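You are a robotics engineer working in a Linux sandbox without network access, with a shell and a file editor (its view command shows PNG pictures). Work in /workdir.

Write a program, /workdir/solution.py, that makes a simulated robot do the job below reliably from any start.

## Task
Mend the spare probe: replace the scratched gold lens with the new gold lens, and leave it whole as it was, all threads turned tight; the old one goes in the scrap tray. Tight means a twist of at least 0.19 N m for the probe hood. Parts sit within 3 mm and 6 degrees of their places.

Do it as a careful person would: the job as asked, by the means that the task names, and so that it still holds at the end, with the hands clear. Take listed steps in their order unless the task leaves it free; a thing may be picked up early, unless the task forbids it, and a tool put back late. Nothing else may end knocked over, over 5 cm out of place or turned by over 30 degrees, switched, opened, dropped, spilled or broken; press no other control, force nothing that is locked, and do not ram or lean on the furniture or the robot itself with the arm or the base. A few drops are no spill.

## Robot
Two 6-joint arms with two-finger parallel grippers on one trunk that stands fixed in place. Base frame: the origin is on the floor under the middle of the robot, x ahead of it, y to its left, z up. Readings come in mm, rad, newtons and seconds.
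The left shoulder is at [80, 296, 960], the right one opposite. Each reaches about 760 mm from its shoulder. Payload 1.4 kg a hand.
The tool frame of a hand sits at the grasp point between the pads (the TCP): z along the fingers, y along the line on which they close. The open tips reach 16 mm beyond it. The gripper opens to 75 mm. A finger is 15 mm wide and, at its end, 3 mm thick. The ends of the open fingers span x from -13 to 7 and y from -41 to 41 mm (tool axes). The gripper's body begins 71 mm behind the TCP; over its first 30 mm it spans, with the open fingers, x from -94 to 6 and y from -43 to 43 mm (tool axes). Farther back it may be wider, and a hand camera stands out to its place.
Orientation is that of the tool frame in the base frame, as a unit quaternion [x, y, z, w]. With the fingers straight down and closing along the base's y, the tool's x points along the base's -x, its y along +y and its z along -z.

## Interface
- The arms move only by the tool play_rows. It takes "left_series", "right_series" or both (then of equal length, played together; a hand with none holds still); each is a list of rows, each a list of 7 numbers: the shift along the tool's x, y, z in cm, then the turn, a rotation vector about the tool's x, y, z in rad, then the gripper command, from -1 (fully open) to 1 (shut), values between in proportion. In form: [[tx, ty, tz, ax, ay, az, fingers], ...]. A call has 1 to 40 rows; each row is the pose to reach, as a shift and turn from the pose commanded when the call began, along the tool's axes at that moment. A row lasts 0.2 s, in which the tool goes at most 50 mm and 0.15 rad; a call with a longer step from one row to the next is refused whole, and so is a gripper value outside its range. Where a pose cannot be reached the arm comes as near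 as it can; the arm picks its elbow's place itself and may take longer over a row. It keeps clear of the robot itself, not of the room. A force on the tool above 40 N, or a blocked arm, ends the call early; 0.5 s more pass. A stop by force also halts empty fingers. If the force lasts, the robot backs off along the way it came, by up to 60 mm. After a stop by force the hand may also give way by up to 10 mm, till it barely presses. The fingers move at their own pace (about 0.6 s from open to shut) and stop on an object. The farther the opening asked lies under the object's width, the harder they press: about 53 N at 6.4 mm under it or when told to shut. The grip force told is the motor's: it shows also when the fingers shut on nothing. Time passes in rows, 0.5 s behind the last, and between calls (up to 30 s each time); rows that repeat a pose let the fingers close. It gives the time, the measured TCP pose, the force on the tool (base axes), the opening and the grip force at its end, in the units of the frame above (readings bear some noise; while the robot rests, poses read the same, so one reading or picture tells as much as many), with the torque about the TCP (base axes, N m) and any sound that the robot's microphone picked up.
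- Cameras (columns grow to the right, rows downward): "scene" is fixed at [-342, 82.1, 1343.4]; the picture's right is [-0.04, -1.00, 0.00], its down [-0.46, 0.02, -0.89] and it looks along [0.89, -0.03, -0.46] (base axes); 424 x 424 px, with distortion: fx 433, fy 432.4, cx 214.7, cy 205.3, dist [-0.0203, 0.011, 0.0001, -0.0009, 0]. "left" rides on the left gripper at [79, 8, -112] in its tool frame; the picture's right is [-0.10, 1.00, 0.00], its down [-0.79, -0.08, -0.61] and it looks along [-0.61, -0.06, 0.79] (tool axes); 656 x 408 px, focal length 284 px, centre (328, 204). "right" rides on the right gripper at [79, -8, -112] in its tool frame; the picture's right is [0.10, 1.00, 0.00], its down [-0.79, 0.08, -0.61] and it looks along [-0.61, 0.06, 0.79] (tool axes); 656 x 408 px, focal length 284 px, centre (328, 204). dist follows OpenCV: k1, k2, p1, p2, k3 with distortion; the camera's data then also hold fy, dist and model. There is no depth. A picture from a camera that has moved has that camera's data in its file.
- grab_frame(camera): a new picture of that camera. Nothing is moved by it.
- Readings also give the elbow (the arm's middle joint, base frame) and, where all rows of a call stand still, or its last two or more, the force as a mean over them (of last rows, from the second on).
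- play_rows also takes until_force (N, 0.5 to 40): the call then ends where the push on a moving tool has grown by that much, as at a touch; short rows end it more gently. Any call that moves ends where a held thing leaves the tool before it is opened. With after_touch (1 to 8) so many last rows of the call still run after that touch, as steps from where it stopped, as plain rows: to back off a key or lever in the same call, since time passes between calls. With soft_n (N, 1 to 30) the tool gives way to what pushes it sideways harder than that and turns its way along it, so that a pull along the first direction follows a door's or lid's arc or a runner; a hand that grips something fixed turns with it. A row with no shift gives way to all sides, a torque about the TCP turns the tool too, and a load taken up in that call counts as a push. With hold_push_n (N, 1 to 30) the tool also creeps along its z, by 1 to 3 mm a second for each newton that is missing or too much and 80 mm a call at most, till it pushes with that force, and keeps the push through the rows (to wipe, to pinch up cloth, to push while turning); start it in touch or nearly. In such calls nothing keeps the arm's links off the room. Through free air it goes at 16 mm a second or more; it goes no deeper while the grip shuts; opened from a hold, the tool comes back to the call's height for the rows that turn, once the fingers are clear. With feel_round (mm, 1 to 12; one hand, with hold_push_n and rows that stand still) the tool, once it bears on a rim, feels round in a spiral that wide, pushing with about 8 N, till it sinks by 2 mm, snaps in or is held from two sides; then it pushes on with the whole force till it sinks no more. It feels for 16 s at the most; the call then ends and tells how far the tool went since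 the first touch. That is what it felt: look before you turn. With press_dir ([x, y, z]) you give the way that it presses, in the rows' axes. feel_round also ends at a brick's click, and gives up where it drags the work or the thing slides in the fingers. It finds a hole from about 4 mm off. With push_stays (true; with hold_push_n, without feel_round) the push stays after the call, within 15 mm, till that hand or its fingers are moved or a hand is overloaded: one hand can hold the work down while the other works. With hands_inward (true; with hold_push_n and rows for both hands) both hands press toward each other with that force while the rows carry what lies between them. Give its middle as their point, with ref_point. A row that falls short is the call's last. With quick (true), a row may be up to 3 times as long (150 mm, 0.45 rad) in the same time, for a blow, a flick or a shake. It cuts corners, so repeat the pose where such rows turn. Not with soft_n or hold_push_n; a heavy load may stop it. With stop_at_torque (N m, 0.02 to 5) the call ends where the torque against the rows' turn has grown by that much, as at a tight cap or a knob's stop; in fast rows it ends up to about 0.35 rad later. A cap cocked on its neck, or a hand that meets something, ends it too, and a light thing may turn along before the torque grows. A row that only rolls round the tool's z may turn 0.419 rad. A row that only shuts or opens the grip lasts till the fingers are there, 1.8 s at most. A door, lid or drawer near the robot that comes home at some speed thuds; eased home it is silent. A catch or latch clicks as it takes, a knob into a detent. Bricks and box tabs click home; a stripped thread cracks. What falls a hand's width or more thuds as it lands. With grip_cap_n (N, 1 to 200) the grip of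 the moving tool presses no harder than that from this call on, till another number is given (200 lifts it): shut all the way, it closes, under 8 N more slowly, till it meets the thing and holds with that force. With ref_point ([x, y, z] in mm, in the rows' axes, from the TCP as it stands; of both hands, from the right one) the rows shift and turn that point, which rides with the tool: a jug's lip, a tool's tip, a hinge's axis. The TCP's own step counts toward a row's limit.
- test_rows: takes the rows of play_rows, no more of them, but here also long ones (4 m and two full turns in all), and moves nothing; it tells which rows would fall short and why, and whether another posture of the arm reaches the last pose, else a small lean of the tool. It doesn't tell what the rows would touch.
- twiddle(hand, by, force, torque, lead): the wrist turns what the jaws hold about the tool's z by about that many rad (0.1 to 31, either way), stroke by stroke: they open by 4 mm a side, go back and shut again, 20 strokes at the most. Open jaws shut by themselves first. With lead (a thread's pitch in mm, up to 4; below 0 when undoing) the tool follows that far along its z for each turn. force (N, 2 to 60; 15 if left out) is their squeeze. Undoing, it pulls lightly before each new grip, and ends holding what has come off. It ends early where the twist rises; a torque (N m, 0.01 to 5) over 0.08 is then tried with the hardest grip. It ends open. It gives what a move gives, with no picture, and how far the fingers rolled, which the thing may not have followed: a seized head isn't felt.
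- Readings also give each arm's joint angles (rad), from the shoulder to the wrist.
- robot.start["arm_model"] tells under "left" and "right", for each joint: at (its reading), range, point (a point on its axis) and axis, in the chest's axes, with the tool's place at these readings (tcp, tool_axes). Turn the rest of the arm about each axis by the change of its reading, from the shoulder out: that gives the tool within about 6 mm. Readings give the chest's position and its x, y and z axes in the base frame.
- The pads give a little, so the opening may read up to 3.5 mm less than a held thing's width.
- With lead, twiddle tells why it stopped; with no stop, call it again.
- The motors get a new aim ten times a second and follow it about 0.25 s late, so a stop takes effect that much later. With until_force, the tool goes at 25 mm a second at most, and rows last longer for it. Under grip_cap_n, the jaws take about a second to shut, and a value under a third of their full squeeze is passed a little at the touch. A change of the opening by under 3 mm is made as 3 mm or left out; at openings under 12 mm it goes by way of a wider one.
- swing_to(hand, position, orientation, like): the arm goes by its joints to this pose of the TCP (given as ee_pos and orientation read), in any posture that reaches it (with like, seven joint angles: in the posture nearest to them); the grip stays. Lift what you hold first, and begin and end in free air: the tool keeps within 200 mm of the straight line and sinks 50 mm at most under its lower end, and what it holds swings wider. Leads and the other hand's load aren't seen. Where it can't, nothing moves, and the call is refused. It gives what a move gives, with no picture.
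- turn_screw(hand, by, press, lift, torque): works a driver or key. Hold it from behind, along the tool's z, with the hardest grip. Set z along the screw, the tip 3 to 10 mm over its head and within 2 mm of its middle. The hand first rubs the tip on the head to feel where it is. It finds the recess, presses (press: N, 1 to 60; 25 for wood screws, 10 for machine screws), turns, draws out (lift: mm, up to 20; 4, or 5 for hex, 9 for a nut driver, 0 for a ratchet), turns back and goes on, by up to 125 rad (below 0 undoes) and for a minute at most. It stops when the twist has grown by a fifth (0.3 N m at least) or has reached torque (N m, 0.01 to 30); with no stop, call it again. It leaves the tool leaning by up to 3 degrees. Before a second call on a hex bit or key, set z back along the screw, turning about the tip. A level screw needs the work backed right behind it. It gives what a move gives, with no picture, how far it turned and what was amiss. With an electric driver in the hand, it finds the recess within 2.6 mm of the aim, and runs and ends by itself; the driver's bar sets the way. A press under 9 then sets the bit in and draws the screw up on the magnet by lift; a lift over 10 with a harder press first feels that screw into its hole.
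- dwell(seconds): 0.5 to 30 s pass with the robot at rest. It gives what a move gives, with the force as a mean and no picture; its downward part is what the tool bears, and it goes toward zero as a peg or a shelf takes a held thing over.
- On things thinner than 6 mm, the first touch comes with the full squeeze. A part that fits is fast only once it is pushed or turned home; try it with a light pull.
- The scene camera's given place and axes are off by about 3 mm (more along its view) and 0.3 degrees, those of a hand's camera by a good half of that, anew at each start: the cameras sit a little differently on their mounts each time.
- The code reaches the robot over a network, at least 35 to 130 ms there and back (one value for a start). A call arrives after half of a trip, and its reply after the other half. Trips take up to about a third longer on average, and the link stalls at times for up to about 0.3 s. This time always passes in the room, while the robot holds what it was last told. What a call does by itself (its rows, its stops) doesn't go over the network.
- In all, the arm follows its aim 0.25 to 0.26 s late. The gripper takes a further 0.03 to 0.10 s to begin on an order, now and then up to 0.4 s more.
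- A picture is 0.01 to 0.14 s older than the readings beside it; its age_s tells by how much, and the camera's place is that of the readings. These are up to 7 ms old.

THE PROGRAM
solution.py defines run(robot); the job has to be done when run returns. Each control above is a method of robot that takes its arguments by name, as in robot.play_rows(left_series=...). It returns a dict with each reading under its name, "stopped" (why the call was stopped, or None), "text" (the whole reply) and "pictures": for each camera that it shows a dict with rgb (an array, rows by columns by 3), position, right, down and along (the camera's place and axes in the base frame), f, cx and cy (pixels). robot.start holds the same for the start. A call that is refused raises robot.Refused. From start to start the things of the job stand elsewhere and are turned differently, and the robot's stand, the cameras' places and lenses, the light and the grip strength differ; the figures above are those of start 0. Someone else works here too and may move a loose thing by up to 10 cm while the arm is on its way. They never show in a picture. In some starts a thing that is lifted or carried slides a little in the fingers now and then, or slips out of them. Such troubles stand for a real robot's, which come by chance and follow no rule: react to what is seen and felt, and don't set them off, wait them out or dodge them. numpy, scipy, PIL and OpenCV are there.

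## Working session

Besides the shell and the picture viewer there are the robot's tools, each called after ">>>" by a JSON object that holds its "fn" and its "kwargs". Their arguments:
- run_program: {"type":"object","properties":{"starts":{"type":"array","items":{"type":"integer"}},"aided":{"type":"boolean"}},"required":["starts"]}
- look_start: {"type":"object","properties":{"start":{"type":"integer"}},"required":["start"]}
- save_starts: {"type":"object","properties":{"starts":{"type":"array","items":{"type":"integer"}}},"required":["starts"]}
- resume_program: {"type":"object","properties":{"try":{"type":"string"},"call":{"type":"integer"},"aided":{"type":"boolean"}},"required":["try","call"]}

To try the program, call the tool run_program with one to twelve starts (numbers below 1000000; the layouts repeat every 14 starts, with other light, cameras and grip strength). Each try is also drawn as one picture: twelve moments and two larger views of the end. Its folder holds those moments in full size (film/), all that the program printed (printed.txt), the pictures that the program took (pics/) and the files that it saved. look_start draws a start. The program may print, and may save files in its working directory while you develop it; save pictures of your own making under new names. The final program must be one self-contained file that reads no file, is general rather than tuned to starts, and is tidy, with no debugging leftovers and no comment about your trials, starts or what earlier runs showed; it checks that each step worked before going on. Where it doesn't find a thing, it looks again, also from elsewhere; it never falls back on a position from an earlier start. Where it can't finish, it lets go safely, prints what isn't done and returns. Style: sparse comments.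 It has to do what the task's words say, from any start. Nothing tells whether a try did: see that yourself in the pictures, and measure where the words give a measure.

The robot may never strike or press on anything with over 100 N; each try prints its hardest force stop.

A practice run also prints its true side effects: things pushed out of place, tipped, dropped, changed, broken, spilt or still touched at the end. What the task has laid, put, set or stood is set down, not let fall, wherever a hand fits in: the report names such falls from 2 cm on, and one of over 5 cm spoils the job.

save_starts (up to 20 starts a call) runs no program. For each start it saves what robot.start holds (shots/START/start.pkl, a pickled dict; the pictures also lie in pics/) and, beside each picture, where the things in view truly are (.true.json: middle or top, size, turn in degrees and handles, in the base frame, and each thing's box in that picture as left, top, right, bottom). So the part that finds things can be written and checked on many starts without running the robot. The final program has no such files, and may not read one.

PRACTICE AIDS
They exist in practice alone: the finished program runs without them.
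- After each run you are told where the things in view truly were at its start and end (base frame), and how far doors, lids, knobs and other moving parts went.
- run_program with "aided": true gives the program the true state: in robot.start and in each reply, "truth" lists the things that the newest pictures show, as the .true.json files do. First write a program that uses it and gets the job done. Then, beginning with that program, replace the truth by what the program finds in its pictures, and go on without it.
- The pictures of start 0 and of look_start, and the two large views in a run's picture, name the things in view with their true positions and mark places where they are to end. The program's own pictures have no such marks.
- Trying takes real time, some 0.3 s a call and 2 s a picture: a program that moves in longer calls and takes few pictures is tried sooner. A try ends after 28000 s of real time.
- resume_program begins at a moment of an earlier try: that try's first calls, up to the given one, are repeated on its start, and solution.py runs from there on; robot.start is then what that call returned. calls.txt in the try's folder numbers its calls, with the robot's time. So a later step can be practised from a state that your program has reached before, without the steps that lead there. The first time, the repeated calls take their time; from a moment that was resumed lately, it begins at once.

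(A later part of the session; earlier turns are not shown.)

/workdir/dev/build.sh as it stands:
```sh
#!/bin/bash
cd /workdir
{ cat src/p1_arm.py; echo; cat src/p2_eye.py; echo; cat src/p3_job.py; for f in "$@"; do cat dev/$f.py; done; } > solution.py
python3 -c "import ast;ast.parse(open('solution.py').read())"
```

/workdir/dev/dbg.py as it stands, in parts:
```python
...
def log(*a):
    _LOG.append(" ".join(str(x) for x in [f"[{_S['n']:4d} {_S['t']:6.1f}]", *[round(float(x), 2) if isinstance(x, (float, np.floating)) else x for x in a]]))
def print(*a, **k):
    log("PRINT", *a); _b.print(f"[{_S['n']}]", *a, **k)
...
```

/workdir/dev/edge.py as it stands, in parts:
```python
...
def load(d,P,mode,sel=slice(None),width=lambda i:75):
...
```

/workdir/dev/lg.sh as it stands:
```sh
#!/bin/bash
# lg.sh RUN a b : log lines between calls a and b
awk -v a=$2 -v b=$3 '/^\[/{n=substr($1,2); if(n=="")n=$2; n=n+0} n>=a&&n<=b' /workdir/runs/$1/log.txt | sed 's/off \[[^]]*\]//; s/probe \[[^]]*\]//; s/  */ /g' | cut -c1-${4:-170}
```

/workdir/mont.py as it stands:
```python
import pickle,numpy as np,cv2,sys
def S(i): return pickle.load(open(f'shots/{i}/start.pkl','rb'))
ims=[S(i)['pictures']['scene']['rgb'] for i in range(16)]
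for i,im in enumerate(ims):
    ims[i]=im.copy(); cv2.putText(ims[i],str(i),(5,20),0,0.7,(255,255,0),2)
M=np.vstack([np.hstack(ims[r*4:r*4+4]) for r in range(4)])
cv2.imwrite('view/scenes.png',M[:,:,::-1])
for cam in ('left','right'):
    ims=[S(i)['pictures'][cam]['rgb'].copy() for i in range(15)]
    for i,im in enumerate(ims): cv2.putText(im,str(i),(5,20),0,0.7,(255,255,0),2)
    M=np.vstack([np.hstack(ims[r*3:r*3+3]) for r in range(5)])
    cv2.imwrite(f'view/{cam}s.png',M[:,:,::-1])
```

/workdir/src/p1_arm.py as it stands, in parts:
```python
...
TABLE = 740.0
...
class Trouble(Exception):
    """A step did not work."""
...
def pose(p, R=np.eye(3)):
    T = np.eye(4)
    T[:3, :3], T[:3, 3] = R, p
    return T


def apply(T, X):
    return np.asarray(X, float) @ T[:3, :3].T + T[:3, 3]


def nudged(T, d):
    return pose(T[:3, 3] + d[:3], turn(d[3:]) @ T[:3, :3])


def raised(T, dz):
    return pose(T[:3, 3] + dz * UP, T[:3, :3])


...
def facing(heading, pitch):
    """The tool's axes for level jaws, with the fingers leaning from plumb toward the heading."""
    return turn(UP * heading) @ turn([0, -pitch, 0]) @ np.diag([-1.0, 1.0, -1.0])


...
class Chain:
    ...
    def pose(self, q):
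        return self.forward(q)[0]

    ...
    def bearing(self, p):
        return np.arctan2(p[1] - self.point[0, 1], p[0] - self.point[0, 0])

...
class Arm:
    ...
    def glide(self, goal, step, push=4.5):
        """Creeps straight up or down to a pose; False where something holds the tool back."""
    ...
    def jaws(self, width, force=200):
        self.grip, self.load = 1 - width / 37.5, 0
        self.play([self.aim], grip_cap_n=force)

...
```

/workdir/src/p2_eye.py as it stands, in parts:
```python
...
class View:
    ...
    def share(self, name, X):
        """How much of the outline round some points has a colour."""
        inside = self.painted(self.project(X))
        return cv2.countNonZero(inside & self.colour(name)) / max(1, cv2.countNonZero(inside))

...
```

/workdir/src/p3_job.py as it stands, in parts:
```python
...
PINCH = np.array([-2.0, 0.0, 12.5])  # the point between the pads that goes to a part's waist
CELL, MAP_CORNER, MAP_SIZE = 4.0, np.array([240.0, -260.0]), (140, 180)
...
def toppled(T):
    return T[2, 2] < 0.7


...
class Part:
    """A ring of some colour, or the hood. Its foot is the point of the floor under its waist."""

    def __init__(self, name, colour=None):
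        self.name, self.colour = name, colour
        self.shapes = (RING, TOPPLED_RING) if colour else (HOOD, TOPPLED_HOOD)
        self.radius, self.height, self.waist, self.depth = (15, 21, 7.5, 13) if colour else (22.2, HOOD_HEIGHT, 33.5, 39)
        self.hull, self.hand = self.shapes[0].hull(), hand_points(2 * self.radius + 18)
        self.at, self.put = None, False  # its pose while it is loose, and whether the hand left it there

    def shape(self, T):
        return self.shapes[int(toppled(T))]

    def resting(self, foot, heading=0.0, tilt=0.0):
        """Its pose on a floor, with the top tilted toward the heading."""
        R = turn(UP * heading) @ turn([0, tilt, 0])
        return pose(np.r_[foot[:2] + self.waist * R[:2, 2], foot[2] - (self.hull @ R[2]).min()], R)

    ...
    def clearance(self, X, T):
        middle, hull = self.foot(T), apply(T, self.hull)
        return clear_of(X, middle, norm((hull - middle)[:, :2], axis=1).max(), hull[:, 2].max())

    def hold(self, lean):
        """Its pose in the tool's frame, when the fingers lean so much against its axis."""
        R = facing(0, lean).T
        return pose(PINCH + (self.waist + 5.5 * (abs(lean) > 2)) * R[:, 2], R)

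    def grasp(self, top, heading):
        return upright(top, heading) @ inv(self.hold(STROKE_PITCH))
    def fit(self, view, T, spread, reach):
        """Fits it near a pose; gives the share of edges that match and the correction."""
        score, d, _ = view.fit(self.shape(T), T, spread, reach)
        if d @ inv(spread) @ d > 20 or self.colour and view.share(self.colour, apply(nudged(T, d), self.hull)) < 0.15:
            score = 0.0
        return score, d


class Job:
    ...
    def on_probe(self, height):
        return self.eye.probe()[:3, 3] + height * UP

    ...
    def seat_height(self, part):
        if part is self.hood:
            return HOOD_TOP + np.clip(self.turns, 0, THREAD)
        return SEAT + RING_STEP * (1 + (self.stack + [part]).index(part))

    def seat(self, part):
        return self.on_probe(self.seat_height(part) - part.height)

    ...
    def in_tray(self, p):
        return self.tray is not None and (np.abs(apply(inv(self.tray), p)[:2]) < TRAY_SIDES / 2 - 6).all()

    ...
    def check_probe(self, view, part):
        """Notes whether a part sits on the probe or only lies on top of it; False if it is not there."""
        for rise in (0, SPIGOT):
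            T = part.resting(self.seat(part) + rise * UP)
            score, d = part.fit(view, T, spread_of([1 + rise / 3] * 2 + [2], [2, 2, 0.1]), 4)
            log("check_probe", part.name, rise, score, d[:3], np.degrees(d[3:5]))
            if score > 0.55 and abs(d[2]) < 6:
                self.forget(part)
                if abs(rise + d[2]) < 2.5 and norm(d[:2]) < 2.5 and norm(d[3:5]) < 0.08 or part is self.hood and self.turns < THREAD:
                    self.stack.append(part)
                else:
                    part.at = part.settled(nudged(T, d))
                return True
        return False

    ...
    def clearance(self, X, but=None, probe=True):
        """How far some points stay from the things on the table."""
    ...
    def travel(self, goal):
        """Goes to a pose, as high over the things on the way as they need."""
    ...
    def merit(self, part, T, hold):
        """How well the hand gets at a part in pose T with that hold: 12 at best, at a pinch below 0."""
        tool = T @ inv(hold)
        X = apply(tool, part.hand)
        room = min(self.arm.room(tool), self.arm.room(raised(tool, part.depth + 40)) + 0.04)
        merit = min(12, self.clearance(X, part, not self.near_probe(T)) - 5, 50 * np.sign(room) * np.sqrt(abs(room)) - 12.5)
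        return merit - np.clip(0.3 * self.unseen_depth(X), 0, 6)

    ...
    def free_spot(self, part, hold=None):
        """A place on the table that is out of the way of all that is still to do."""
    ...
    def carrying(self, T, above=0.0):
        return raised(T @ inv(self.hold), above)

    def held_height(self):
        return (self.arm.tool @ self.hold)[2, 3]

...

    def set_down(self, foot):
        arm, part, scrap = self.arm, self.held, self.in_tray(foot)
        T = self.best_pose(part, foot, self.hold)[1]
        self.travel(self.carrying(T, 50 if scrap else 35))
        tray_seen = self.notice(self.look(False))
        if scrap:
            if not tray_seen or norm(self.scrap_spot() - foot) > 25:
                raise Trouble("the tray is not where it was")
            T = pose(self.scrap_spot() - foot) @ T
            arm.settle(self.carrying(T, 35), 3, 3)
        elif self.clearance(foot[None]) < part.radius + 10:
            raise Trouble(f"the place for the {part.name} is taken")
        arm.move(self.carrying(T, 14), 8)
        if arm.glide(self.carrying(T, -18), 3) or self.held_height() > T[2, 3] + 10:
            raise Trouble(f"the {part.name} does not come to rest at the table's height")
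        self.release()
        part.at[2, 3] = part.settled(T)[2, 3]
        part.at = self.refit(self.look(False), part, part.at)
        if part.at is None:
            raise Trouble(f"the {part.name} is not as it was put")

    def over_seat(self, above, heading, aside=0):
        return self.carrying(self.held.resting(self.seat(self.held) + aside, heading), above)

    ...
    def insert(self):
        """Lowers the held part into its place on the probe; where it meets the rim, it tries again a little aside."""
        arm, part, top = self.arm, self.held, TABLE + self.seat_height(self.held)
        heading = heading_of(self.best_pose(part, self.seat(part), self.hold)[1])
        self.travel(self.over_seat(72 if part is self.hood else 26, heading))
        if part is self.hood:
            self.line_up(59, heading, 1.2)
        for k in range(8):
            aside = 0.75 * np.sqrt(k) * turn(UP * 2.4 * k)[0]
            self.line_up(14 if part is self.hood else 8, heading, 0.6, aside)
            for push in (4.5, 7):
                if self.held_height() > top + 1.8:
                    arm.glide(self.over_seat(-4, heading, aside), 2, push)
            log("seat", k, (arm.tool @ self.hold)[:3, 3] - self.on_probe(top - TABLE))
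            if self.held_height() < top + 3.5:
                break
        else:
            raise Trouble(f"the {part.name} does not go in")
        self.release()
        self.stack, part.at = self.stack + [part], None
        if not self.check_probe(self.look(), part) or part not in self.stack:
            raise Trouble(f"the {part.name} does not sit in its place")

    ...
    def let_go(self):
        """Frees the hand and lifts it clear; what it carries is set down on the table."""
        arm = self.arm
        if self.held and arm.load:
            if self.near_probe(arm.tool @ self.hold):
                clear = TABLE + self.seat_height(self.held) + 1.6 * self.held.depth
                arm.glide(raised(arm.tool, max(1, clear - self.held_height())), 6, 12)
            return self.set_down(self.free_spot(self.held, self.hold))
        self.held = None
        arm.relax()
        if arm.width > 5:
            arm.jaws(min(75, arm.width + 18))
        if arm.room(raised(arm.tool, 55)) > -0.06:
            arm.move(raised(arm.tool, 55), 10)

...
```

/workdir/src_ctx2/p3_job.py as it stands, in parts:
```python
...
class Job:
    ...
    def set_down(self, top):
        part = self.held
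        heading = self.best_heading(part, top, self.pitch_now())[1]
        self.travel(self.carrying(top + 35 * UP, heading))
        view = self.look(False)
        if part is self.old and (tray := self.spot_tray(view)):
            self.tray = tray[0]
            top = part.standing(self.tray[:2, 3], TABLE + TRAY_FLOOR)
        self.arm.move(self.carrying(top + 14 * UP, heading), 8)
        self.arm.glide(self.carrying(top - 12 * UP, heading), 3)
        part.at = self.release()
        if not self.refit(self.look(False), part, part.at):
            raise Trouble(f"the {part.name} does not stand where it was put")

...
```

```bash
cd /workdir; dev/lg.sh 018_start108 195 226 200; python3 - <<'E'
import pickle,numpy as np
np.set_printoptions(precision=1,suppress=True,linewidth=220)
for r,a,b in (('018_start108',197,222),('018_start109',148,167)):
  for p in pickle.load(open(f'/workdir/runs/{r}/plays.pkl','rb')):
    if a<=p['n']<=b: print(p['n'],'/'.join(p['who'][:2]),p['tool'],round(p['width'],1),1000*(p['q']-p['q0']))
E
```

```text
[ 195 382.8] look 22 [] 
 T red stop ring: [427.0, -17.0, 750.0] z[740.0, 761.0] tilt 0 yaw -64.0
[ 195 382.8] refit red ring 0.92 col 0.61 [409.4 -21.9 761. ] (array([410.3, -21.6, 763.4]), array([0., 0., 1.]))
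[ 195 382.8] spot blue ring [444. 280. 740.]
[ 195 382.8] >> take blue ring [444. 280. 740.]
[ 195 382.8] pitch blue ring 12.0 16.0
[ 199 390.0] look 23 ['0.83'] 
[ 202 393.4] look 24 ['0.80'] 
[ 209 402.8] look 25 ['0.84'] 
[ 222 421.9] look 26 ['0.72', '0.71', '0.57'] held [ 0.8 0.6 130. ] lean [0.1 0.3] hold [-5.3 0.4 2.7] 16.0 
 T blue lens: [478.0, 124.0, 858.0] z[847.0, 869.0] tilt 1 yaw -43.0 
 T scratched gold lens: [478.0, 124.0, 843.0] z[832.0, 854.0] tilt 1 yaw -45.0
[ 222 421.9] >> set_down [444. 280. 740.]
[ 225 427.2] look 27 ['0.57', '0.65'] held [-13.4 158.3 61.3] lean [-0.6 0.1] hold [-5.2 0.4 2.4] 16.0 
 T blue lens: [462.0, 280.0, 790.0] z[778.0, 801.0] tilt 2 yaw -22.0 
 T scratched gold lens: [462.0, 280.0, 774.0] z[763.0, 785.0] tilt 1 yaw -24.0
[ 225 427.2] tray 0.56 (array([546.1, 58.5]), 66)
197 follow/move [407.9 -19.6 823.5] 56.0 [ -0.  -31.  -37.9  66.5   0.   -2. ]
198 follow/travel [457.  125.8 893.6] 56.0 [-326.9 -239.3  115.5  113.6    5.    -8. ]
200 creep/settle [456.6 124.4 881.1] 56.0 [  1.4  13.3  27.6 -40.1   4.2   6.9]
201 follow/move [458.7 124.3 863.1] 56.0 [ -3.9  21.2  40.2 -66.9  -5.7  -0.1]
203 creep/glide [458.2 123.1 865.3] 56.0 [ 1.6 -0.4  0.4  0.6 -8.6  1.2]
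204 creep/glide [456.6 124.  861.4] 56.0 [ 0.6  9.1 -0.   3.9  3.1  2. ]
205 creep/glide [456.4 124.5 861.1] 56.0 [-0.1 -1.3  3.2 -2.2  2.1 -0. ]
206 creep/glide [458.  123.6 857. ] 56.0 [ -0.    9.3   2.2 -14.   -2.   -2. ]
207 creep/glide [455.7 124.5 853.8] 56.0 [ 0.6 -1.2 15.  -9.3  1.8  4.1]
208 creep/glide [456.9 124.7 847.9] 56.0 [ -0.7  13.7   2.  -13.    2.3  -2.1]
210 creep/settle [457.3 123.4 851.7] 56.0 [ 0.8 -8.5 -3.6  5.3 -4.3  0.1]
211 creep/settle [453.3 125.2 845.5] 56.0 [  1.5   2.4  20.9 -11.3   4.2  -0.1]
212 creep/settle [454.6 125.3 846.6] 56.0 [ 1.5 -2.3 -0.3 -3.2  8.2  2. ]
213 creep/settle [455.2 126.2 847.1] 56.0 [-2.7 -1.3  0.1 -0.3 -1.5 -1.9]
214 creep/settle [457.  124.8 848.8] 56.0 [-0.3 -2.9 -1.1 -6.2 -3.9 -0. ]
215 relax/clamp [456.9 125.8 848.1] 56.0 [-1.8  0.8  1.4 -0.4  0.3 -0.1]
216 jaws/clamp [456.7 124.5 848.2] 29.2 [ 1.6  0.6 -1.4  0.2 -3.2  0.1]
217 creep/glide [456.7 124.3 849.7] 29.2 [ 0.5 -2.5 -2.   3.8 -0.2  0. ]
218 creep/glide [456.4 124.4 850.1] 29.2 [-0.  -1.1  0.1  1.6  0.  -0. ]
219 creep/glide [456.9 124.4 854.8] 29.2 [  0.  -10.9  -1.2   4.7  -0.   -5. ]
220 creep/glide [457.8 124.2 857.8] 29.2 [ -1.3   0.5 -13.7  14.   -1.5   1.9]
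221 follow/move [456.8 123.9 872.5] 29.2 [  1.9 -14.7 -37.7  57.7   0.1  -2. ]
148 follow/travel [387.2 129.8 908.8] 56.4 [ 4.4  7.2  1.  -8.2  1.3  1.9]
150 creep/settle [388.7 129.4 900.3] 56.4 [  1.3  11.8  19.9 -33.9  -1.6   5.1]
151 creep/settle [386.2 130.4 895.2] 56.4 [  0.4  -1.5  22.3 -17.2   1.7  10.8]
152 follow/move [385.6 131.7 874. ] 56.4 [ -2.9  20.   62.3 -85.1  -1.5  -1.9]
154 creep/glide [386.4 130.4 871.3] 56.4 [ 1.6  7.4  0.6 -8.7  0.2 -2. ]
155 creep/glide [386.1 130.2 868.2] 56.4 [ 0.6  8.9  0.5 -3.5  0.8  4.1]
156 creep/glide [387.8 129.6 866.6] 56.4 [ 0.2  5.6 -0.6 -8.8 -0.1 -7. ]
157 creep/glide [386.3 129.7 863.4] 56.4 [1.5 8.2 1.3 0.8 0.2 1.9]
159 creep/settle [385.9 130.  864.3] 56.4 [-0.5 -1.9 -1.5  6.4 -6.8 -0.1]
160 relax/clamp [386.5 130.6 864.6] 56.4 [-2.1 -0.4 -0.4 -0.2  0.  -0. ]
161 jaws/clamp [386.3 130.6 864.7] 28.9 [ 1.  -0.8  0.7 -0.   1.6  0.1]
162 creep/glide [386.7 129.7 867.7] 28.9 [ 2.6 -7.3 -2.3  2.9  2.2 -0. ]
163 creep/glide [387.3 130.1 871.7] 28.9 [ -0.8 -11.1  -0.7   4.    1.9   0. ]
164 creep/glide [385.3 130.6 871. ] 28.9 [ 0.2  1.   0.5  6.9 -2.1  0. ]
165 creep/glide [386.5 130.6 873.8] 28.9 [ -0.5  -0.  -11.9  12.1   2.2   0.9]
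166 follow/move [387.6 131.  892.1] 28.9 [ -4.1 -17.8 -52.7  73.2  -4.   -1. ]
```

```bash
cd /workdir; dev/lg.sh 018_start111 335 356 200 | grep -v identify; grep -h "refit" runs/018*/log.txt | awk '{for(i=1;i<=NF;i++) if($i=="col") print $(i-1)}' | sort -n | head -40 | tr '\n' ' '
```

```text
[ 340 610.4] seat 0 [ 0.5 0.1 -1.8]
[ 340 610.4] >> release
[ 344 614.7] look 43 ['0.87'] 
 T gold lens: [513.0, 89.0, 819.0] z[809.0, 830.0] tilt 0 yaw -160.0
[ 344 614.7] check_probe new lens 0 0.95 [ 0.4 -0.1 -0.4] [-0. -0.3]
[ 344 614.7] >> take blue ring [509.6 84.3 823.7]
[ 344 614.7] pitch blue ring 12.0 16.0
[ 347 619.6] look 44 [] 
 T blue lens: [452.0, 240.0, 750.0] z[740.0, 761.0] tilt 0 yaw -31.0
[ 347 619.6] refit blue ring 0.19 col 0.0 [397.1 219.9 760.8] None
[ 347 619.6] PRINT Mishap: the blue ring is not where it was.
[ 347 619.6] >> let_go
[ 350 624.1] >> locate blue ring [397.1 219.9 760.8]
[ 351 624.1] look 45 ['0.91'] 
[ 351 624.1] check_probe blue ring 0 0.0 [0. 0. 0.] [0. 0.]
[ 351 624.1] check_probe blue ring 6.0 0.0 [0. 0. 0.] [0. 0.]
[ 351 624.1] cands blue ring [448.9 235.8 740. ]
[ 354 627.6] look 46 ['0.87'] 
[ 354 627.6] cands blue ring [449.4 236.8 740. ]
[ 354 627.6] identified blue ring [448.9 235.8 740. ] (array([449.5, 236.6, 760.5]), array([0., 0., 1.]))
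[ 354 627.6] >> take blue ring [509.4 84.3 823.7]
[ 354 627.6] pitch blue ring 12.0 16.0
0.19 0.42 0.42 0.43 0.46 0.48 0.5 0.5 0.5 0.52 0.52 0.52 0.53 0.53 0.53 0.53 0.53 0.54 0.54 0.55 0.56 0.56 0.57 0.58 0.58 0.6 0.6 0.6 0.61 0.61 0.63 0.63 0.63 0.63 0.63 0.63 0.64 0.65 0.65 0.65 
```

```bash
cd /workdir; python3 - <<'E'
p='src/p3_job.py'; s=open(p).read()
def rep(a,b):
    global s
    assert s.count(a)==1,(s.count(a),a)
    s=s.replace(a,b)
rep("(15, 21, 7.5, 13) if colour","(15, 21, 7.5, 11.5) if colour")
rep('''"""A ring of some colour, or the hood. Its foot is the point of the floor under its waist."""''',
'''"""A ring of some colour, or the hood. Its foot is the point of the floor under its waist.

    While it is upright, the fingertips reach `depth` under its top.
    """''')
rep('''        R = facing(0, lean).T
        return pose(PINCH + (self.waist + 5.5 * (abs(lean) > 2)) * R[:, 2], R)
''','''        R = facing(0, lean).T
        down = self.depth - 3.5 * np.cos(lean) - 8 * np.sin(lean) if 0 < lean < 0.86 else self.waist + 5.5 * (abs(lean) > 2)
        return pose(PINCH + down * R[:, 2], R)
''')
rep('''        if d @ inv(spread) @ d > 20 or self.colour and view.share(self.colour, apply(nudged(T, d), self.hull)) < 0.15:
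            score = 0.0
        return score, d
''','''        return score * (d @ inv(spread) @ d < 20), d
''')
rep('''            log("check_probe", part.name, rise, score, d[:3], np.degrees(d[3:5]))
            if score > 0.55 and abs(d[2]) < 6:
''','''            log("check_probe", part.name, rise, score, d[:3], np.degrees(d[3:5]), part.colour and view.share(part.colour, apply(T, part.hull)))
            if score > 0.55 and abs(d[2]) < 6 and (part is self.hood or view.share(part.colour, apply(T, part.hull)) > 0.05):
''')
rep('''    def set_down(self, foot):
        arm, part, scrap = self.arm, self.held, self.in_tray(foot)
''','''    def lower(self, T, step, enough):
        """Lets the held part down till it bears on something; tells how far it then is above pose T."""
        for push in (4.5, 7):
            self.arm.glide(self.carrying(T, -6 * step), step, push)
            if self.held_height() < T[2, 3] + enough:
                break
        return self.held_height() - T[2, 3]

    def set_down(self, foot, anyhow=False):
        arm, part, scrap = self.arm, self.held, self.in_tray(foot)
''')
rep('''        if arm.glide(self.carrying(T, -18), 3) or self.held_height() > T[2, 3] + 10:
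            raise Trouble(f"the {part.name} does not come to rest at the table's height")
''','''        above = self.lower(T, 3, 6)
        log("above", above)
        if above > 10 and part.colour and self.stack and not toppled(T) and not anyhow:
            part.depth -= 2
            self.insert()
            raise Trouble(f"the {part.name} met something too early, maybe with a second ring under it, and was put back")
        if above < -15 or above > 10 and not anyhow:
            raise Trouble(f"the {part.name} does not come to rest at the table's height")
''')
rep('''            for push in (4.5, 7):
                if self.held_height() > top + 1.8:
                    arm.glide(self.over_seat(-4, heading, aside), 2, push)
            log("seat", k, (arm.tool @ self.hold)[:3, 3] - self.on_probe(top - TABLE))
            if self.held_height() < top + 3.5:
                break
''','''            for push in (4.5, 7):
                if self.held_height() > top + 1.8:
                    arm.glide(self.over_seat(-4, heading, aside), 2, push)
            log("seat", k, (arm.tool @ self.hold)[:3, 3] - self.on_probe(top - TABLE))
            if self.held_height() < top + 3.5:
                break
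''')
rep('''    def lower(self, T, step, enough):
        """Lets the held part down till it bears on something; tells how far it then is above pose T."""
        for push in (4.5, 7):
            self.arm.glide(self.carrying(T, -6 * step), step, push)
            if self.held_height() < T[2, 3] + enough:
                break
        return self.held_height() - T[2, 3]

''','''    def lower(self, T, beyond, step, enough):
        """Lets the held part down to pose T and beyond till it bears on something; tells how far it stays above T."""
        for push in (4.5, 7):
            if self.held_height() > T[2, 3] + enough:
                self.arm.glide(self.carrying(T, -beyond), step, push)
        log("lowered", (self.arm.tool @ self.hold - T)[:3, 3])
        return self.held_height() - T[2, 3]

''')
rep('''        above = self.lower(T, 3, 6)
        log("above", above)
''','''        above = self.lower(T, 18, 3, 5)
''')
rep('''            for push in (4.5, 7):
                if self.held_height() > top + 1.8:
                    arm.glide(self.over_seat(-4, heading, aside), 2, push)
            log("seat", k, (arm.tool @ self.hold)[:3, 3] - self.on_probe(top - TABLE))
            if self.held_height() < top + 3.5:
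                break
''','''            if self.lower(part.resting(self.seat(part) + aside, heading), 4, 2, 1.8) < 3.5:
                break
''')
rep("        arm, part, top = self.arm, self.held, TABLE + self.seat_height(self.held)\n","        part = self.held\n")
rep("return self.set_down(self.free_spot(self.held, self.hold))","return self.set_down(self.free_spot(self.held, self.hold), anyhow=True)")
open(p,'w').write(s)
E
cat > dev/drop.py <<'E'


# ======================= DEV: lets a part fall on purpose, to practise the recovery
_sd = Job.set_down
_rng = [None]
DROP_PLAN = {}
def _drop(self, foot, anyhow=False):
    if _rng[0] is None:
        _rng[0] = np.random.default_rng(int(abs(self.eye.x[0] * 1000 + self.eye.x[1] * 77)))
    rng, part = _rng[0], self.held
    if part.name in DROPS and part.name not in DROP_PLAN and not toppled(self.arm.tool @ self.hold):
        DROP_PLAN[part.name] = True
        for _ in range(200):
            f = foot + np.r_[rng.uniform(-70, 70, 2), 0]
            T = part.resting(f, self.arm.chain.bearing(f) + rng.choice([-1, 1]) * rng.uniform(1.0, 1.9), np.radians(rng.uniform(42, 54)))
            T = raised(T, rng.uniform(30, 70))
            cell = tuple(np.round((f[:2] - MAP_CORNER) / CELL).astype(int))
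            edge = cv2.distanceTransform(cv2.morphologyEx(self.table, cv2.MORPH_CLOSE, np.ones((25, 25))), cv2.DIST_L2, 5) * CELL
            if edge[cell] > 80 and self.clearance(f[None]) > 45 and self.merit(part, T, self.hold) > 2: break
        else:
            log("no drop place"); return _sd(self, foot, anyhow)
        self.travel(self.carrying(T))
        log("DROP", part.name, f)
        self.arm.jaws(2 * part.radius + 20)
        self.robot.dwell(seconds=1.5)
        raise Trouble("DEV drop")
    return _sd(self, foot, anyhow)
Job.set_down = _drop
_ns = Job.next_step
def _n(self):
    s = _ns(self)
    return None if STOP_AT_FIT and s and s[0] == self.fit else s
Job.next_step = _n
DROPS, STOP_AT_FIT = ("red ring", "blue ring", "hood"), True
E
dev/build.sh dbg drop
```

```text
(no output)
```

>>> {"fn": "run_program", "kwargs": {"starts": [0,7,9,10], "aided": true}}

```text
start 0: the program ran to its end; ended at 796 s after 397 calls; force stops 0; side effects: none; picture: runs/019_start0/film.png
truly, at the start (base frame, mm): gold lens middle [500.0, -53.0, 750.0], turned 78.0 degrees; red stop ring middle [442.0, 159.0, 849.0], turned -45.0 degrees; probe hood middle [442.0, 159.0, 837.0], turned -45.0 degrees; scrap tray top [450.0, 34.0, 743.0], turned -38.0 degrees; leaflet middle [553.0, 325.0, 873.0], turned -47.0 degrees; scrap tray middle [450.0, 34.0, 752.0], turned -38.0 degrees
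truly, at the end (base frame, mm): gold lens middle [500.0, -53.0, 750.0], turned 78.0 degrees; blue lens middle [784.0, 97.0, 755.0], turned 45.0 degrees; red stop ring middle [388.0, 267.0, 750.0], turned -30.0 degrees; probe hood middle [335.0, 103.0, 772.0], turned 122.0 degrees; scratched gold lens middle [442.0, 159.0, 819.0], turned -45.0 degrees; scrap tray top [447.0, 32.0, 743.0], turned -40.0 degrees; leaflet middle [553.0, 325.0, 873.0], turned -47.0 degrees; scrap tray middle [447.0, 32.0, 752.0], turned -40.0 degrees
[132] Mishap: the hood is not seen in the fingers.
[225] Mishap: DEV drop.
[246] Mishap: the blue ring was not found.
[267] Mishap: the blue ring was not found.
[288] Mishap: the blue ring was not found.
[309] Mishap: the blue ring was not found.
[330] Mishap: the blue ring was not found.
[351] Mishap: the blue ring was not found.
[372] Mishap: the blue ring was not found.
[393] Mishap: the blue ring was not found.
[393] Stopped: the same step keeps failing. Not done: the scratched lens is not in the tray; the blue ring is not on the probe; the red ring is not on the probe; the hood is not on the probe; the new lens is not on the probe; the hood is not checked as tight.

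start 7: the program ran to its end; ended at 1242 s after 545 calls; force stops 0; side effects: none; picture: runs/019_start7/film.png
truly, at the start (base frame, mm): gold lens middle [576.0, 11.0, 750.0], turned -172.0 degrees; probe hood middle [442.0, 159.0, 837.0], turned -45.0 degrees; scrap tray top [509.0, 81.0, 743.0], turned 147.0 degrees; optical flat case middle [202.0, 385.0, 749.0], turned -47.0 degrees; leaflet middle [601.0, 392.0, 873.0], turned -46.0 degrees; scrap tray middle [509.0, 81.0, 752.0], turned 147.0 degrees; brown mailer right back ear middle [99.0, 525.0, 741.0], turned to 0.0 degrees (shut 90.0, open 0.0)
truly, at the end (base frame, mm): gold lens middle [576.0, 11.0, 750.0], turned -172.0 degrees; red stop ring middle [442.0, 159.0, 849.0], turned -45.0 degrees; probe hood middle [368.0, 85.0, 762.0], turned -45.0 degrees; scrap tray top [509.0, 81.0, 743.0], turned 147.0 degrees; optical flat case middle [202.0, 385.0, 749.0], turned -47.0 degrees; leaflet middle [602.0, 394.0, 873.0], turned -46.0 degrees; scrap tray middle [509.0, 81.0, 752.0], turned 147.0 degrees; brown mailer right back ear middle [99.0, 525.0, 741.0], turned to 0.0 degrees (shut 90.0, open 0.0)
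truly, parts that move: brown mailer right back ear turns from 90 (shut) to 0 (open) degrees: 0 at the start, 0 to 0 on the way, 0 at the end; brown mailer tuck flap turns from 90 (shut) to 0 (open) degrees: -0 at the start, -0 to -0 on the way, -0 at the end; brown mailer lid turns from 90 (shut) to 0 (open) degrees: -0 at the start, -0 to -0 on the way, -0 at the end; brown mailer back wall turns from 90 (shut) to 0 (open) degrees: -0 at the start, -0 to -0 on the way, -0 at the end
[128] Mishap: DEV drop.
[179] Mishap: the hand cannot get at the toppled hood.
[228] Mishap: the hood was not found.
[265] Mishap: the hood was not found.
[321] Mishap: the hand cannot get at the toppled hood.
[377] Mishap: the hood was not found.
[441] Mishap: the hood was not found.
[493] Mishap: the hood was not found.
[542] Mishap: the hand cannot get at the toppled hood.
[542] Stopped: the same step keeps failing. Not done: the scratched lens is not in the tray; the hood is not on the probe; the new lens is not on the probe; the hood is not checked as tight.

start 9: the program ran to its end; ended at 1100 s after 557 calls; force stops 0; side effects: none; picture: runs/019_start9/film.png
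truly, at the start (base frame, mm): gold lens middle [434.0, 3.0, 750.0], turned -13.0 degrees; red stop ring middle [442.0, 159.0, 849.0], turned -45.0 degrees; probe hood middle [442.0, 159.0, 837.0], turned -45.0 degrees; scrap tray top [547.0, 127.0, 743.0], turned 57.0 degrees; scrap tray middle [547.0, 127.0, 752.0], turned 57.0 degrees; leaflet middle [605.0, 387.0, 873.0], turned -50.0 degrees
truly, at the end (base frame, mm): gold lens middle [434.0, 3.0, 750.0], turned -13.0 degrees; blue lens middle [441.0, 160.0, 834.0], turned -45.0 degrees; red stop ring middle [447.0, 221.0, 755.0], turned -60.0 degrees; probe hood middle [357.0, 69.0, 772.0], turned -132.0 degrees; scratched gold lens middle [442.0, 159.0, 819.0], turned -45.0 degrees; scrap tray top [547.0, 127.0, 743.0], turned 57.0 degrees; leaflet middle [613.0, 393.0, 873.0], turned -51.0 degrees; scrap tray middle [547.0, 127.0, 752.0], turned 57.0 degrees; brown mailer right outer wall middle [48.0, 461.0, 741.0], turned to -0.0 degrees (shut 90.0, open 0.0)
truly, parts that move: brown mailer right outer wall turns from 90 (shut) to 0 (open) degrees: -0 at the start, -0 to -0 on the way, -0 at the end; brown mailer right front ear turns from 90 (shut) to 0 (open) degrees: -0 at the start, -0 to -0 on the way, -0 at the end
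[137] Mishap: DEV drop.
[166] Mishap: the hood is not where it was.
[179] Mishap: the hood is not where it was.
[216] Mishap: the hood is not where it was.
[255] Mishap: the hood is not where it was.
[336] Mishap: DEV drop.
[365] Mishap: the red ring was not found.
[397] Mishap: the red ring was not found.
[429] Mishap: the red ring was not found.
[464] Mishap: the red ring was not found.
[494] Mishap: the red ring was not found.
[504] Mishap: the hand cannot get at the toppled red ring.
[536] Mishap: the red ring was not found.
[551] Mishap: the red ring is not where it was.
[551] Stopped: the same step keeps failing. Not done: the scratched lens is not in the tray; the red ring is not on the probe; the hood is not on the probe; the new lens is not on the probe; the hood is not checked as tight.

start 10: the program ran to its end; ended at 540 s after 264 calls; force stops 0; side effects: none; picture: runs/019_start10/film.png
truly, at the start (base frame, mm): gold lens middle [383.0, 70.0, 750.0], turned -92.0 degrees; probe hood middle [477.0, 124.0, 837.0], turned -45.0 degrees; scrap tray top [569.0, 61.0, 743.0], turned -113.0 degrees; optical flat case middle [237.0, 350.0, 749.0], turned -47.0 degrees; scrap tray middle [569.0, 61.0, 752.0], turned -113.0 degrees; leaflet middle [632.0, 331.0, 873.0], turned -56.0 degrees
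truly, at the end (base frame, mm): gold lens middle [383.0, 70.0, 750.0], turned -92.0 degrees; blue lens middle [477.0, 124.0, 834.0], turned -45.0 degrees; red stop ring middle [477.0, 124.0, 849.0], turned -45.0 degrees; probe hood middle [345.0, 162.0, 762.0], turned 146.0 degrees; scratched gold lens middle [477.0, 124.0, 819.0], turned -45.0 degrees; scrap tray top [569.0, 61.0, 743.0], turned -113.0 degrees; leaflet middle [645.0, 346.0, 873.0], turned -61.0 degrees; scrap tray middle [569.0, 61.0, 752.0], turned -113.0 degrees
truly, parts that move: brown mailer right inner wall turns from 90 (shut) to 0 (open) degrees: 0 at the start, 0 to 0 on the way, 0 at the end; brown mailer right lid wing turns from 90 (shut) to 0 (open) degrees: 0 at the start, 0 to 0 on the way, 0 at the end; brown mailer right back ear turns from 90 (shut) to 0 (open) degrees: 0 at the start, 0 to 0 on the way, 0 at the end; brown mailer right wall top turns from 90 (shut) to 0 (open) degrees: 0 at the start, 0 to 0 on the way, 0 at the end; brown mailer right outer wall turns from 90 (shut) to 0 (open) degrees: -0 at the start, -0 to -0 on the way, -0 at the end; brown mailer lid turns from 90 (shut) to 0 (open) degrees: -0 at the start, -0 to -0 on the way, -0 at the end
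[144] Mishap: DEV drop.
[155] Mishap: the hand cannot get at the toppled hood.
[169] Mishap: the hand cannot get at the toppled hood.
[180] Mishap: the hand cannot get at the toppled hood.
[195] Mishap: the hood is not where it was.
[214] Mishap: the hood is not where it was.
[230] Mishap: the hood is not where it was.
[244] Mishap: the hand cannot get at the toppled hood.
[259] Mishap: the fingers missed the hood.
[259] Stopped: the same step keeps failing. Not done: the scratched lens is not in the tray; the new lens is not on the probe; the hood is not checked as tight.
```

```bash
cd /workdir; dev/lg.sh 019_start0 110 146 200 | grep -v "identify [0-9]" ; echo; dev/lg.sh 019_start7 125 182 200 | grep -v "identify [0-9]* [0-9]* 0\.[0-4]\|check_probe" | head -70
```

```text
[ 132 300.5] look 13 ['0.31', '0.33', '0.71'] held [ -1.3 0.5 200.3] lean [0.3 0.2] hold [-11.2 0. -19.6] 15.5 
 T probe hood: [439.0, 160.0, 891.0] z[859.0, 923.0] tilt 0 yaw 137.0 
 T blue lens: [441.0, 159.0, 834.0] z[824.0, 845.0] tilt 0 yaw -45.0 
 T scratched gold lens: [442.0, 159.0, 819.0] z[809.0, 830.0] tilt 0 yaw -45.0
[ 132 300.5] PRINT Mishap: the hood is not seen in the fingers.
[ 132 300.5] >> let_go
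[ 133 302.5] spot hood [348. 100. 740.]
[ 133 302.5] no drop place
[ 133 302.5] >> set_down [348. 100. 740.] True
[ 137 311.0] look 14 ['0.33', '0.34'] held [-105.8 -59.8 96.5] lean [ 0.5 -0.1] hold [-11.2 0. -19.6] 15.5 
 T probe hood: [335.0, 100.0, 788.0] z[755.0, 820.0] tilt 0 yaw 121.0 
 T red stop ring: [441.0, 160.0, 849.0] z[839.0, 860.0] tilt 0 yaw -44.0
[ 137 311.0] tray 0.12 (array([465. , 36.1]), 57)
[ 137 311.0] refit new lens 0.75 col 0.63 [510.3 -55.6 759.8] (array([514.4, -59.8, 756.6]), array([0., 0., 1.]))
[ 145 324.6] lowered [-3. 1. 16.2]
[ 145 324.6] >> release

[ 126 292.6] DROP hood [370.2 82.8 740. ]
[ 128 295.7] PRINT Mishap: DEV drop.
[ 128 295.7] >> let_go
[ 131 300.2] >> locate hood [364.4 80.4 828.2]
[ 132 300.2] look 14 ['0.89'] 
 T probe hood: [368.0, 85.0, 762.0] z[734.0, 790.0] tilt 90 yaw -45.0
[ 132 300.2] cands hood [501.6 35.6 740. ] [523.7 25.5 740. ]
[ 135 305.9] look 15 ['0.00'] 
[ 135 305.9] cands hood [606.8 177.6 740. ]
[ 135 305.9] identified hood [501.6 35.6 740. ] None
[ 138 310.8] look 16 ['0.00'] 
[ 138 310.8] cands hood [495.1 37.3 740. ] [622.6 230.6 740. ]
[ 138 310.8] identified hood [523.7 25.5 740. ] None
[ 141 318.7] look 17 ['0.90'] 
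[ 141 318.7] cands hood [495.7 360.9 740. ] [426.4 437.5 740. ]
[ 144 324.1] look 18 ['0.00'] 
[ 144 324.1] cands hood
[ 144 324.1] identified hood [495.7 360.9 740. ] None
[ 147 329.1] look 19 ['0.00'] 
[ 147 329.1] cands hood [804.4 177.3 740. ]
[ 147 329.1] identified hood [426.4 437.5 740. ] None
[ 149 335.9] look 20 ['0.91'] 
[ 149 335.9] cands hood [492.5 356.2 740. ] [750. 228.7 740. ]
[ 152 342.2] look 21 ['0.00'] 
[ 152 342.2] cands hood
[ 152 342.2] identified hood [492.5 356.2 740. ] None
[ 152 342.2] identified hood [750. 228.7 740. ] None
[ 154 350.7] look 22 ['0.93'] 
[ 154 350.7] cands hood [507.7 35.1 743. ] [613.4 195.8 740. ]
[ 157 358.3] look 23 ['0.00'] 
[ 157 358.3] cands hood [632.5 255.8 740. ] [532.5 101.2 743. ]
[ 157 358.3] identified hood [613.4 195.8 740. ] None
[ 159 364.3] look 24 ['0.00'] 
[ 159 364.3] cands hood
[ 161 368.9] look 25 ['0.93'] 
[ 161 368.9] cands hood [-55.5 -29.8 740. ] [ 32.4 -450.9 740. ] [-150.6 -365.1 740. ] [-160.8 -764.9 740. ] [ -88.8 -931.5 740. ] [ -69.5 -960.4 740. ]
[ 163 374.2] STOP play_rows None | t: 374.2 left_ee_pos: [33.8, -29.6, 887.8] left_orientation: [0.733, 0.674, -0.071, 0.064] left_ft_force: [0.3, -0.9, 1.0] left_ft_torque: [0.05, 0.01, -0.02] left_g
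[ 164 374.2] look 26 ['0.00'] 
[ 164 374.2] cands hood
[ 164 374.2] identified hood [-55.5 -29.8 740. ] None
[ 164 374.2] identified hood [ 32.4 -450.9 740. ] None
[ 164 374.2] identified hood [-150.6 -365.1 740. ] None
[ 166 382.1] look 27 ['0.91'] 
[ 166 382.1] cands hood [547.5 272.4 740. ] [751.2 229.6 740. ] [ 405.1 -752.2 740. ]
[ 169 389.0] look 28 ['0.00'] 
[ 169 389.0] cands hood [533.4 100.7 743. ]
[ 169 389.0] identified hood [547.5 272.4 740. ] None
[ 169 389.0] identified hood [751.2 229.6 740. ] None
[ 169 389.0] identified hood [ 405.1 -752.2 740. ] None
[ 171 395.4] look 29 ['0.84'] 
[ 171 395.4] cands hood [528.7 54.5 743. ] [501.8 356.2 740. ]
[ 174 400.9] look 30 ['0.76'] 
[ 174 400.9] cands hood
[ 174 400.9] identified hood [528.7 54.5 743. ] None
[ 176 407.0] look 31 ['0.00'] 
[ 176 407.0] cands hood [485.9 29.7 740. ] [514. 75.3 743. ] [ 146.7 -165.8 740. ] [ 51.6 -413.6 740. ]
[ 179 412.5] look 32 ['0.00'] 
[ 179 412.5] cands hood [515.1 39.6 743. ]
[ 179 412.5] identify 60 90 0.66 [ 8.2 17.8 -3.7] [ 1.7 -1. -2.8]
[ 179 412.5] identify 240 90 0.57 [-1.8 18.1 0.2] [ 1.6 -1. -2.8]
[ 179 412.5] identified hood [485.9 29.7 740. ] (array([540.1, 86.5, 759.1]), array([0.5, 0.8, 0. ]))
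[ 179 412.5] >> stand_up hood
[ 179 412.5] way 265 -90 42 -62.5
[ 179 412.5] way 85 90 -38 -62.5
[ 179 412.5] way 265 -90 14 -61.49
[ 179 412.5] way 85 90 14 -61.49
[ 179 412.5] PRINT Mishap: the hand cannot get at the toppled hood.
[ 179 412.5] >> let_go
[ 182 418.1] >> locate hood [540.1 86.5 759.1]
```

```bash
cd /workdir; python3 dev/mont.py $(ls runs/019_start7/v01[2-7]*.jpg | head -2) $(ls runs/019_start10/v01[4-9]*.jpg | head -3) runs/019_start0/v0132.jpg -c 2 -s 0.5 -g 1
```

```text
(no output)
```

View /workdir/view/m.png

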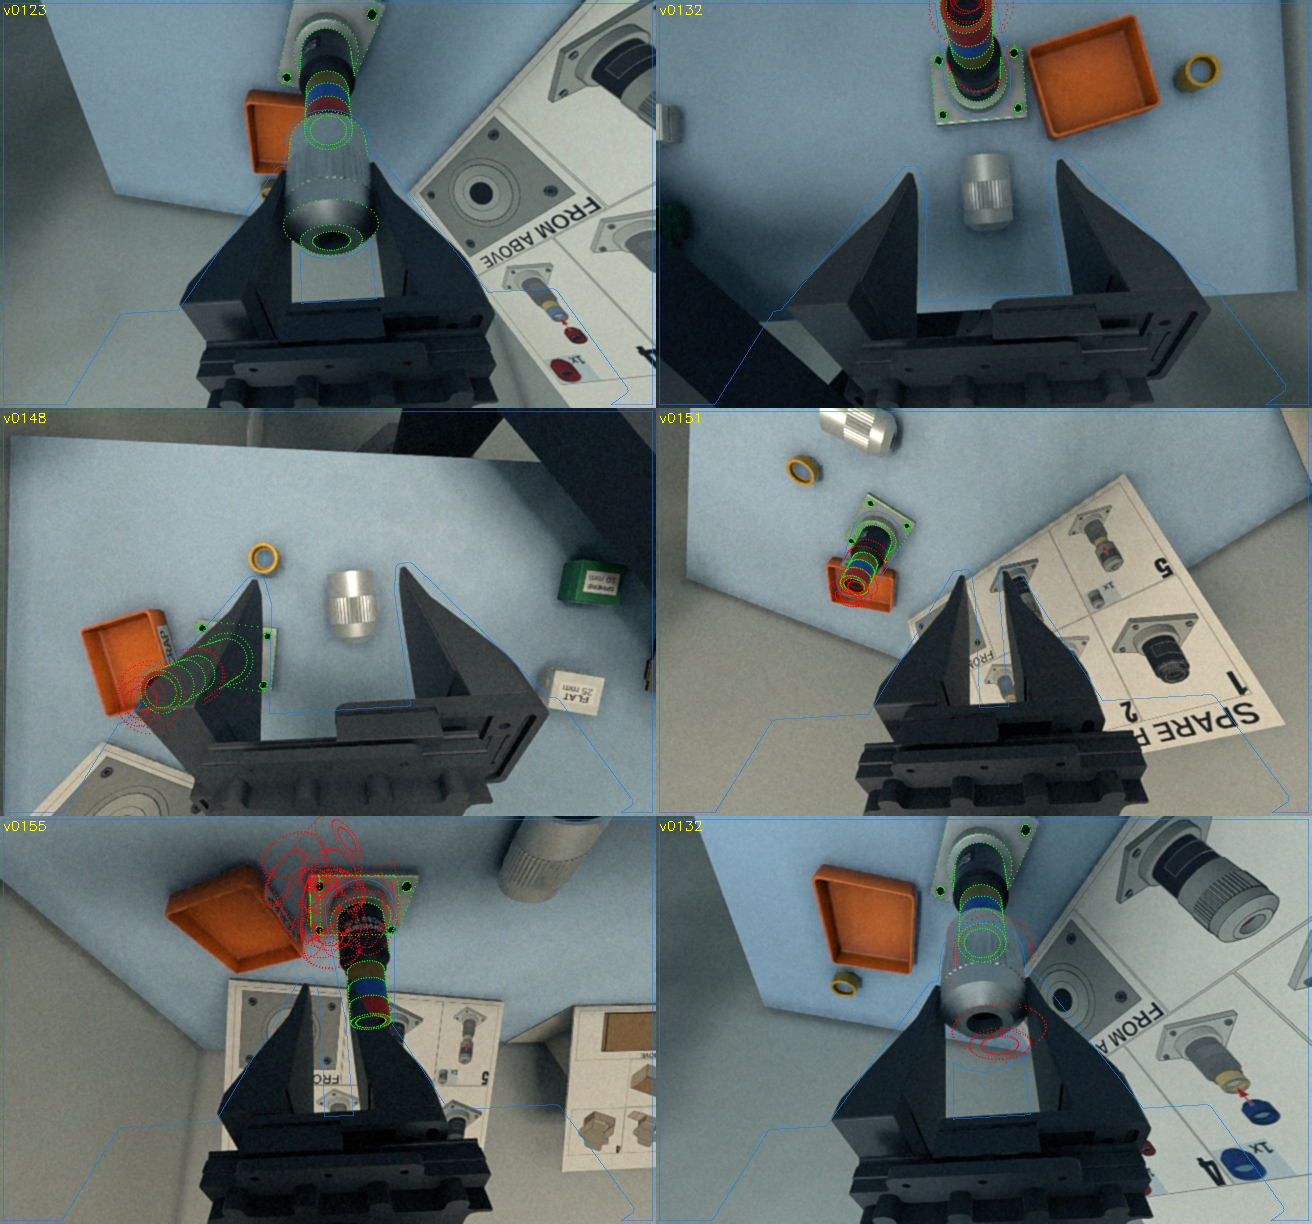

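```bash
cd /workdir; dev/lg.sh 019_start9 334 350 200 | grep -v "check_probe" | head -48;  dev/lg.sh 019_start9 496 551 200 | grep -v "check_probe\|identify [0-9]* [0-9]* 0\.[0-4]\|cands\|look" | head -40; python3 dev/mont.py $(ls runs/019_start9/v03[4-6]*.jpg | head -4) -c 2 -s 0.5 -g 1
```

```text
[ 334 678.6] DROP red ring [454.5 285.9 740. ]
[ 336 681.6] PRINT Mishap: DEV drop.
[ 336 681.6] >> let_go
[ 339 685.9] >> locate red ring [459.1 295.6 822.7]
[ 340 685.9] look 65 ['0.94'] 
 T red stop ring: [447.0, 221.0, 755.0] z[738.0, 771.0] tilt 162 yaw -60.0
[ 340 685.9] cands red ring [460.3 218.1 740. ]
[ 343 691.9] look 66 ['0.81'] 
[ 343 691.9] cands red ring [458.1 218.5 740. ]
[ 343 691.9] identify 0 0 0.45 [-0.7 0.6 0.9] [ 0.3 -0.2 -0. ]
[ 343 691.9] identify 0 180 0.42 [ 4.7 -1.8 -0.6] [-1.4 1.5 0. ]
[ 343 691.9] identify 0 90 0.48 [-2.3 2.3 2.5] [ 0. 0.3 -7.8]
[ 343 691.9] identify 30 90 0.47 [ 16.1 -13.9 6.7] [-0.5 0.8 1.3]
[ 343 691.9] identify 60 90 0.48 [ -2.2 -26.3 1.8] [-1.2 0.7 -0.6]
[ 343 691.9] identify 90 90 0.47 [-6.9 11.2 8.4] [-1.7 0. -1.3]
[ 343 691.9] identify 120 90 0.48 [-7.3 7.6 5.8] [0.2 0.1 6.6]
[ 343 691.9] identify 150 90 0.59 [-0.2 0.4 -2.5] [0.3 0.5 4.8]
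[ 343 691.9] identify 180 90 0.51 [-9. 9. 7.6] [ 0. 0.5 -10.9]
[ 343 691.9] identify 210 90 0.4 [ 1.9 -0.7 -5.1] [ -0.4 1. -14. ]
[ 343 691.9] identify 240 90 0.51 [-1.4 5.1 -2.7] [-1. 0.6 -4.9]
[ 343 691.9] identify 270 90 0.42 [-4.6 8.6 4.7] [-1.7 0.1 -6.8]
[ 343 691.9] identify 300 90 0.47 [-1.5 2.9 0.5] [0.5 0.3 4.5]
[ 343 691.9] identify 330 90 0.49 [-0.4 2.1 -0.9] [0.1 0.1 0.4]
[ 343 691.9] identified red ring [460.3 218.1 740. ] None
[ 346 697.6] look 67 ['0.92'] 
[ 346 697.6] cands red ring [458.5 218.9 740. ]
[ 349 702.3] look 68 ['0.84'] 
[ 349 702.3] cands red ring [458.2 218.6 740. ]
[ 349 702.3] identify 0 0 0.43 [-0.7 0.1 0.7] [ 0.6 -0.2 0. ]
[ 349 702.3] identify 0 180 0.39 [-2.6 4.7 7.5] [-0.9 0.8 0. ]
[ 349 702.3] identify 0 90 0.41 [-3.1 7.2 3. ] [-0.1 1.4 6. ]
[ 349 702.3] identify 30 90 0.45 [ 13.3 -10.7 9.8] [ 0.3 -0.5 5.2]
[ 349 702.3] identify 60 90 0.56 [ -3.3 -26.2 2. ] [-0.4 0.3 -0.9]
[ 349 702.3] identify 90 90 0.39 [-3.5 4.8 1.3] [0.3 0. 6.7]
[ 349 702.3] identify 120 90 0.47 [-5.1 7.4 4.2] [ 0.5 0.3 -1.7]
[ 349 702.3] identify 150 90 0.53 [ 0.3 -0.1 -3.3] [0.2 0.4 3.3]
[ 349 702.3] identify 180 90 0.53 [-7.7 7.2 5.6] [ 0.1 1.1 -6.7]
[ 349 702.3] identify 210 90 0.34 [11.6 -8.5 8.3] [ 0.2 -0.3 6.5]
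[ 349 702.3] identify 240 90 0.55 [ 0.2 -24.8 5. ] [ 0.4 -0.3 -16. ]
[ 349 702.3] identify 270 90 0.47 [-5.3 9.3 5. ] [-1.3 0.1 -9.4]
[ 349 702.3] identify 300 90 0.44 [-3.4 4. 1.8] [ 0.9 0.5 -0.8]
[ 349 702.3] identify 330 90 0.41 [ 0.6 1. -2.3] [-0. -0.1 3.6]
[ 349 702.3] identified red ring [458.5 218.9 740. ] None
[ 497 992.5] >> locate red ring [296.3 -48.7 989.1]
[ 504 1004.2] identify 60 90 0.59 [ 1.7 -28.3 4.3] [-0.2 0.1 -5.5]
[ 504 1004.2] identify 120 90 0.51 [-5.9 7.7 5.3] [1.3 0.8 1.7]
[ 504 1004.2] identify 150 90 0.66 [ 0.6 0.1 -3.2] [0.2 0.3 4.5]
[ 504 1004.2] identify 180 90 0.53 [-9. 8.4 7.4] [ 0. 0.3 -3.7]
[ 504 1004.2] identify 330 90 0.53 [ 1.4 1.5 -2.7] [0.1 0.2 6.8]
[ 504 1004.2] identified red ring [458.3 217.9 740. ] (array([451.7, 221.7, 751.6]), array([-0.9, 0.4, 0. ]))
[ 504 1004.2] >> stand_up red ring
[ 504 1004.2] way 346 -90 42 -8.78
[ 504 1004.2] way 166 90 -38 -57.66
[ 504 1004.2] way 346 -90 14 -7.91
[ 504 1004.2] way 166 90 14 -59.38
[ 504 1004.2] PRINT Mishap: the hand cannot get at the toppled red ring.
[ 504 1004.2] >> let_go
[ 507 1009.8] >> locate red ring [451.7 221.7 751.6]
[ 511 1013.0] identify 60 90 0.5 [ -5.4 -22.7 4.7] [-1.4 0.9 -3.6]
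[ 511 1013.0] identify 120 90 0.54 [-6.8 7.3 5.8] [0.7 0.5 5.9]
[ 511 1013.0] identify 150 90 0.54 [ 0.3 0.3 -2.5] [0.3 0.6 3.4]
[ 511 1013.0] identify 180 90 0.51 [-8.6 8.8 7.6] [ 0.1 0.8 -10.3]
[ 511 1013.0] identify 330 90 0.5 [ 1.1 1.3 -2.1] [0.1 0.2 4.1]
[ 511 1013.0] identified red ring [457.4 217.8 740. ] None
[ 517 1023.5] identify 30 90 0.59 [ 13.2 -11.6 2.8] [ 1.2 -1.7 8.7]
[ 517 1023.5] identify 60 90 0.56 [ -3.4 -25. 3.7] [-0.6 0.3 -1.4]
[ 517 1023.5] identify 150 90 0.58 [-0.1 0.6 -2.5] [0.2 0.4 3.2]
[ 517 1023.5] identify 180 90 0.51 [-9.3 9. 7.9] [ 0. 0.6 -7.4]
[ 517 1023.5] identified red ring [458.6 217.4 740. ] None
[ 528 1043.3] identified red ring [506.1 119.3 740. ] None
[ 536 1062.6] PRINT Mishap: the red ring was not found.
[ 536 1062.6] >> let_go
[ 539 1067.0] >> locate red ring [297.4 -48.6 990.8]
[ 546 1078.9] identify 60 90 0.5 [ -0.1 -28.6 2.1] [ 0.1 -0.1 -2.7]
[ 546 1078.9] identify 120 90 0.56 [-9.1 9. 7.5] [-0. -0. 9.]
[ 546 1078.9] identify 150 90 0.61 [-7.7 9.4 7.2] [ 0.6 0.9 -4.3]
[ 546 1078.9] identify 330 90 0.51 [-0. 1.9 -1.1] [-0. -0. 3.7]
[ 546 1078.9] identified red ring [458.5 218. 740. ] (array([443.8, 231.3, 761.7]), array([-0.8, 0.6, 0. ]))
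[ 546 1078.9] >> stand_up red ring
[ 546 1078.9] way 336 -90 42 1.35
[ 546 1078.9] way 156 90 -38 -51.13
[ 546 1078.9] way 336 -90 14 -12.57
[ 546 1078.9] way 156 90 14 -54.79
```

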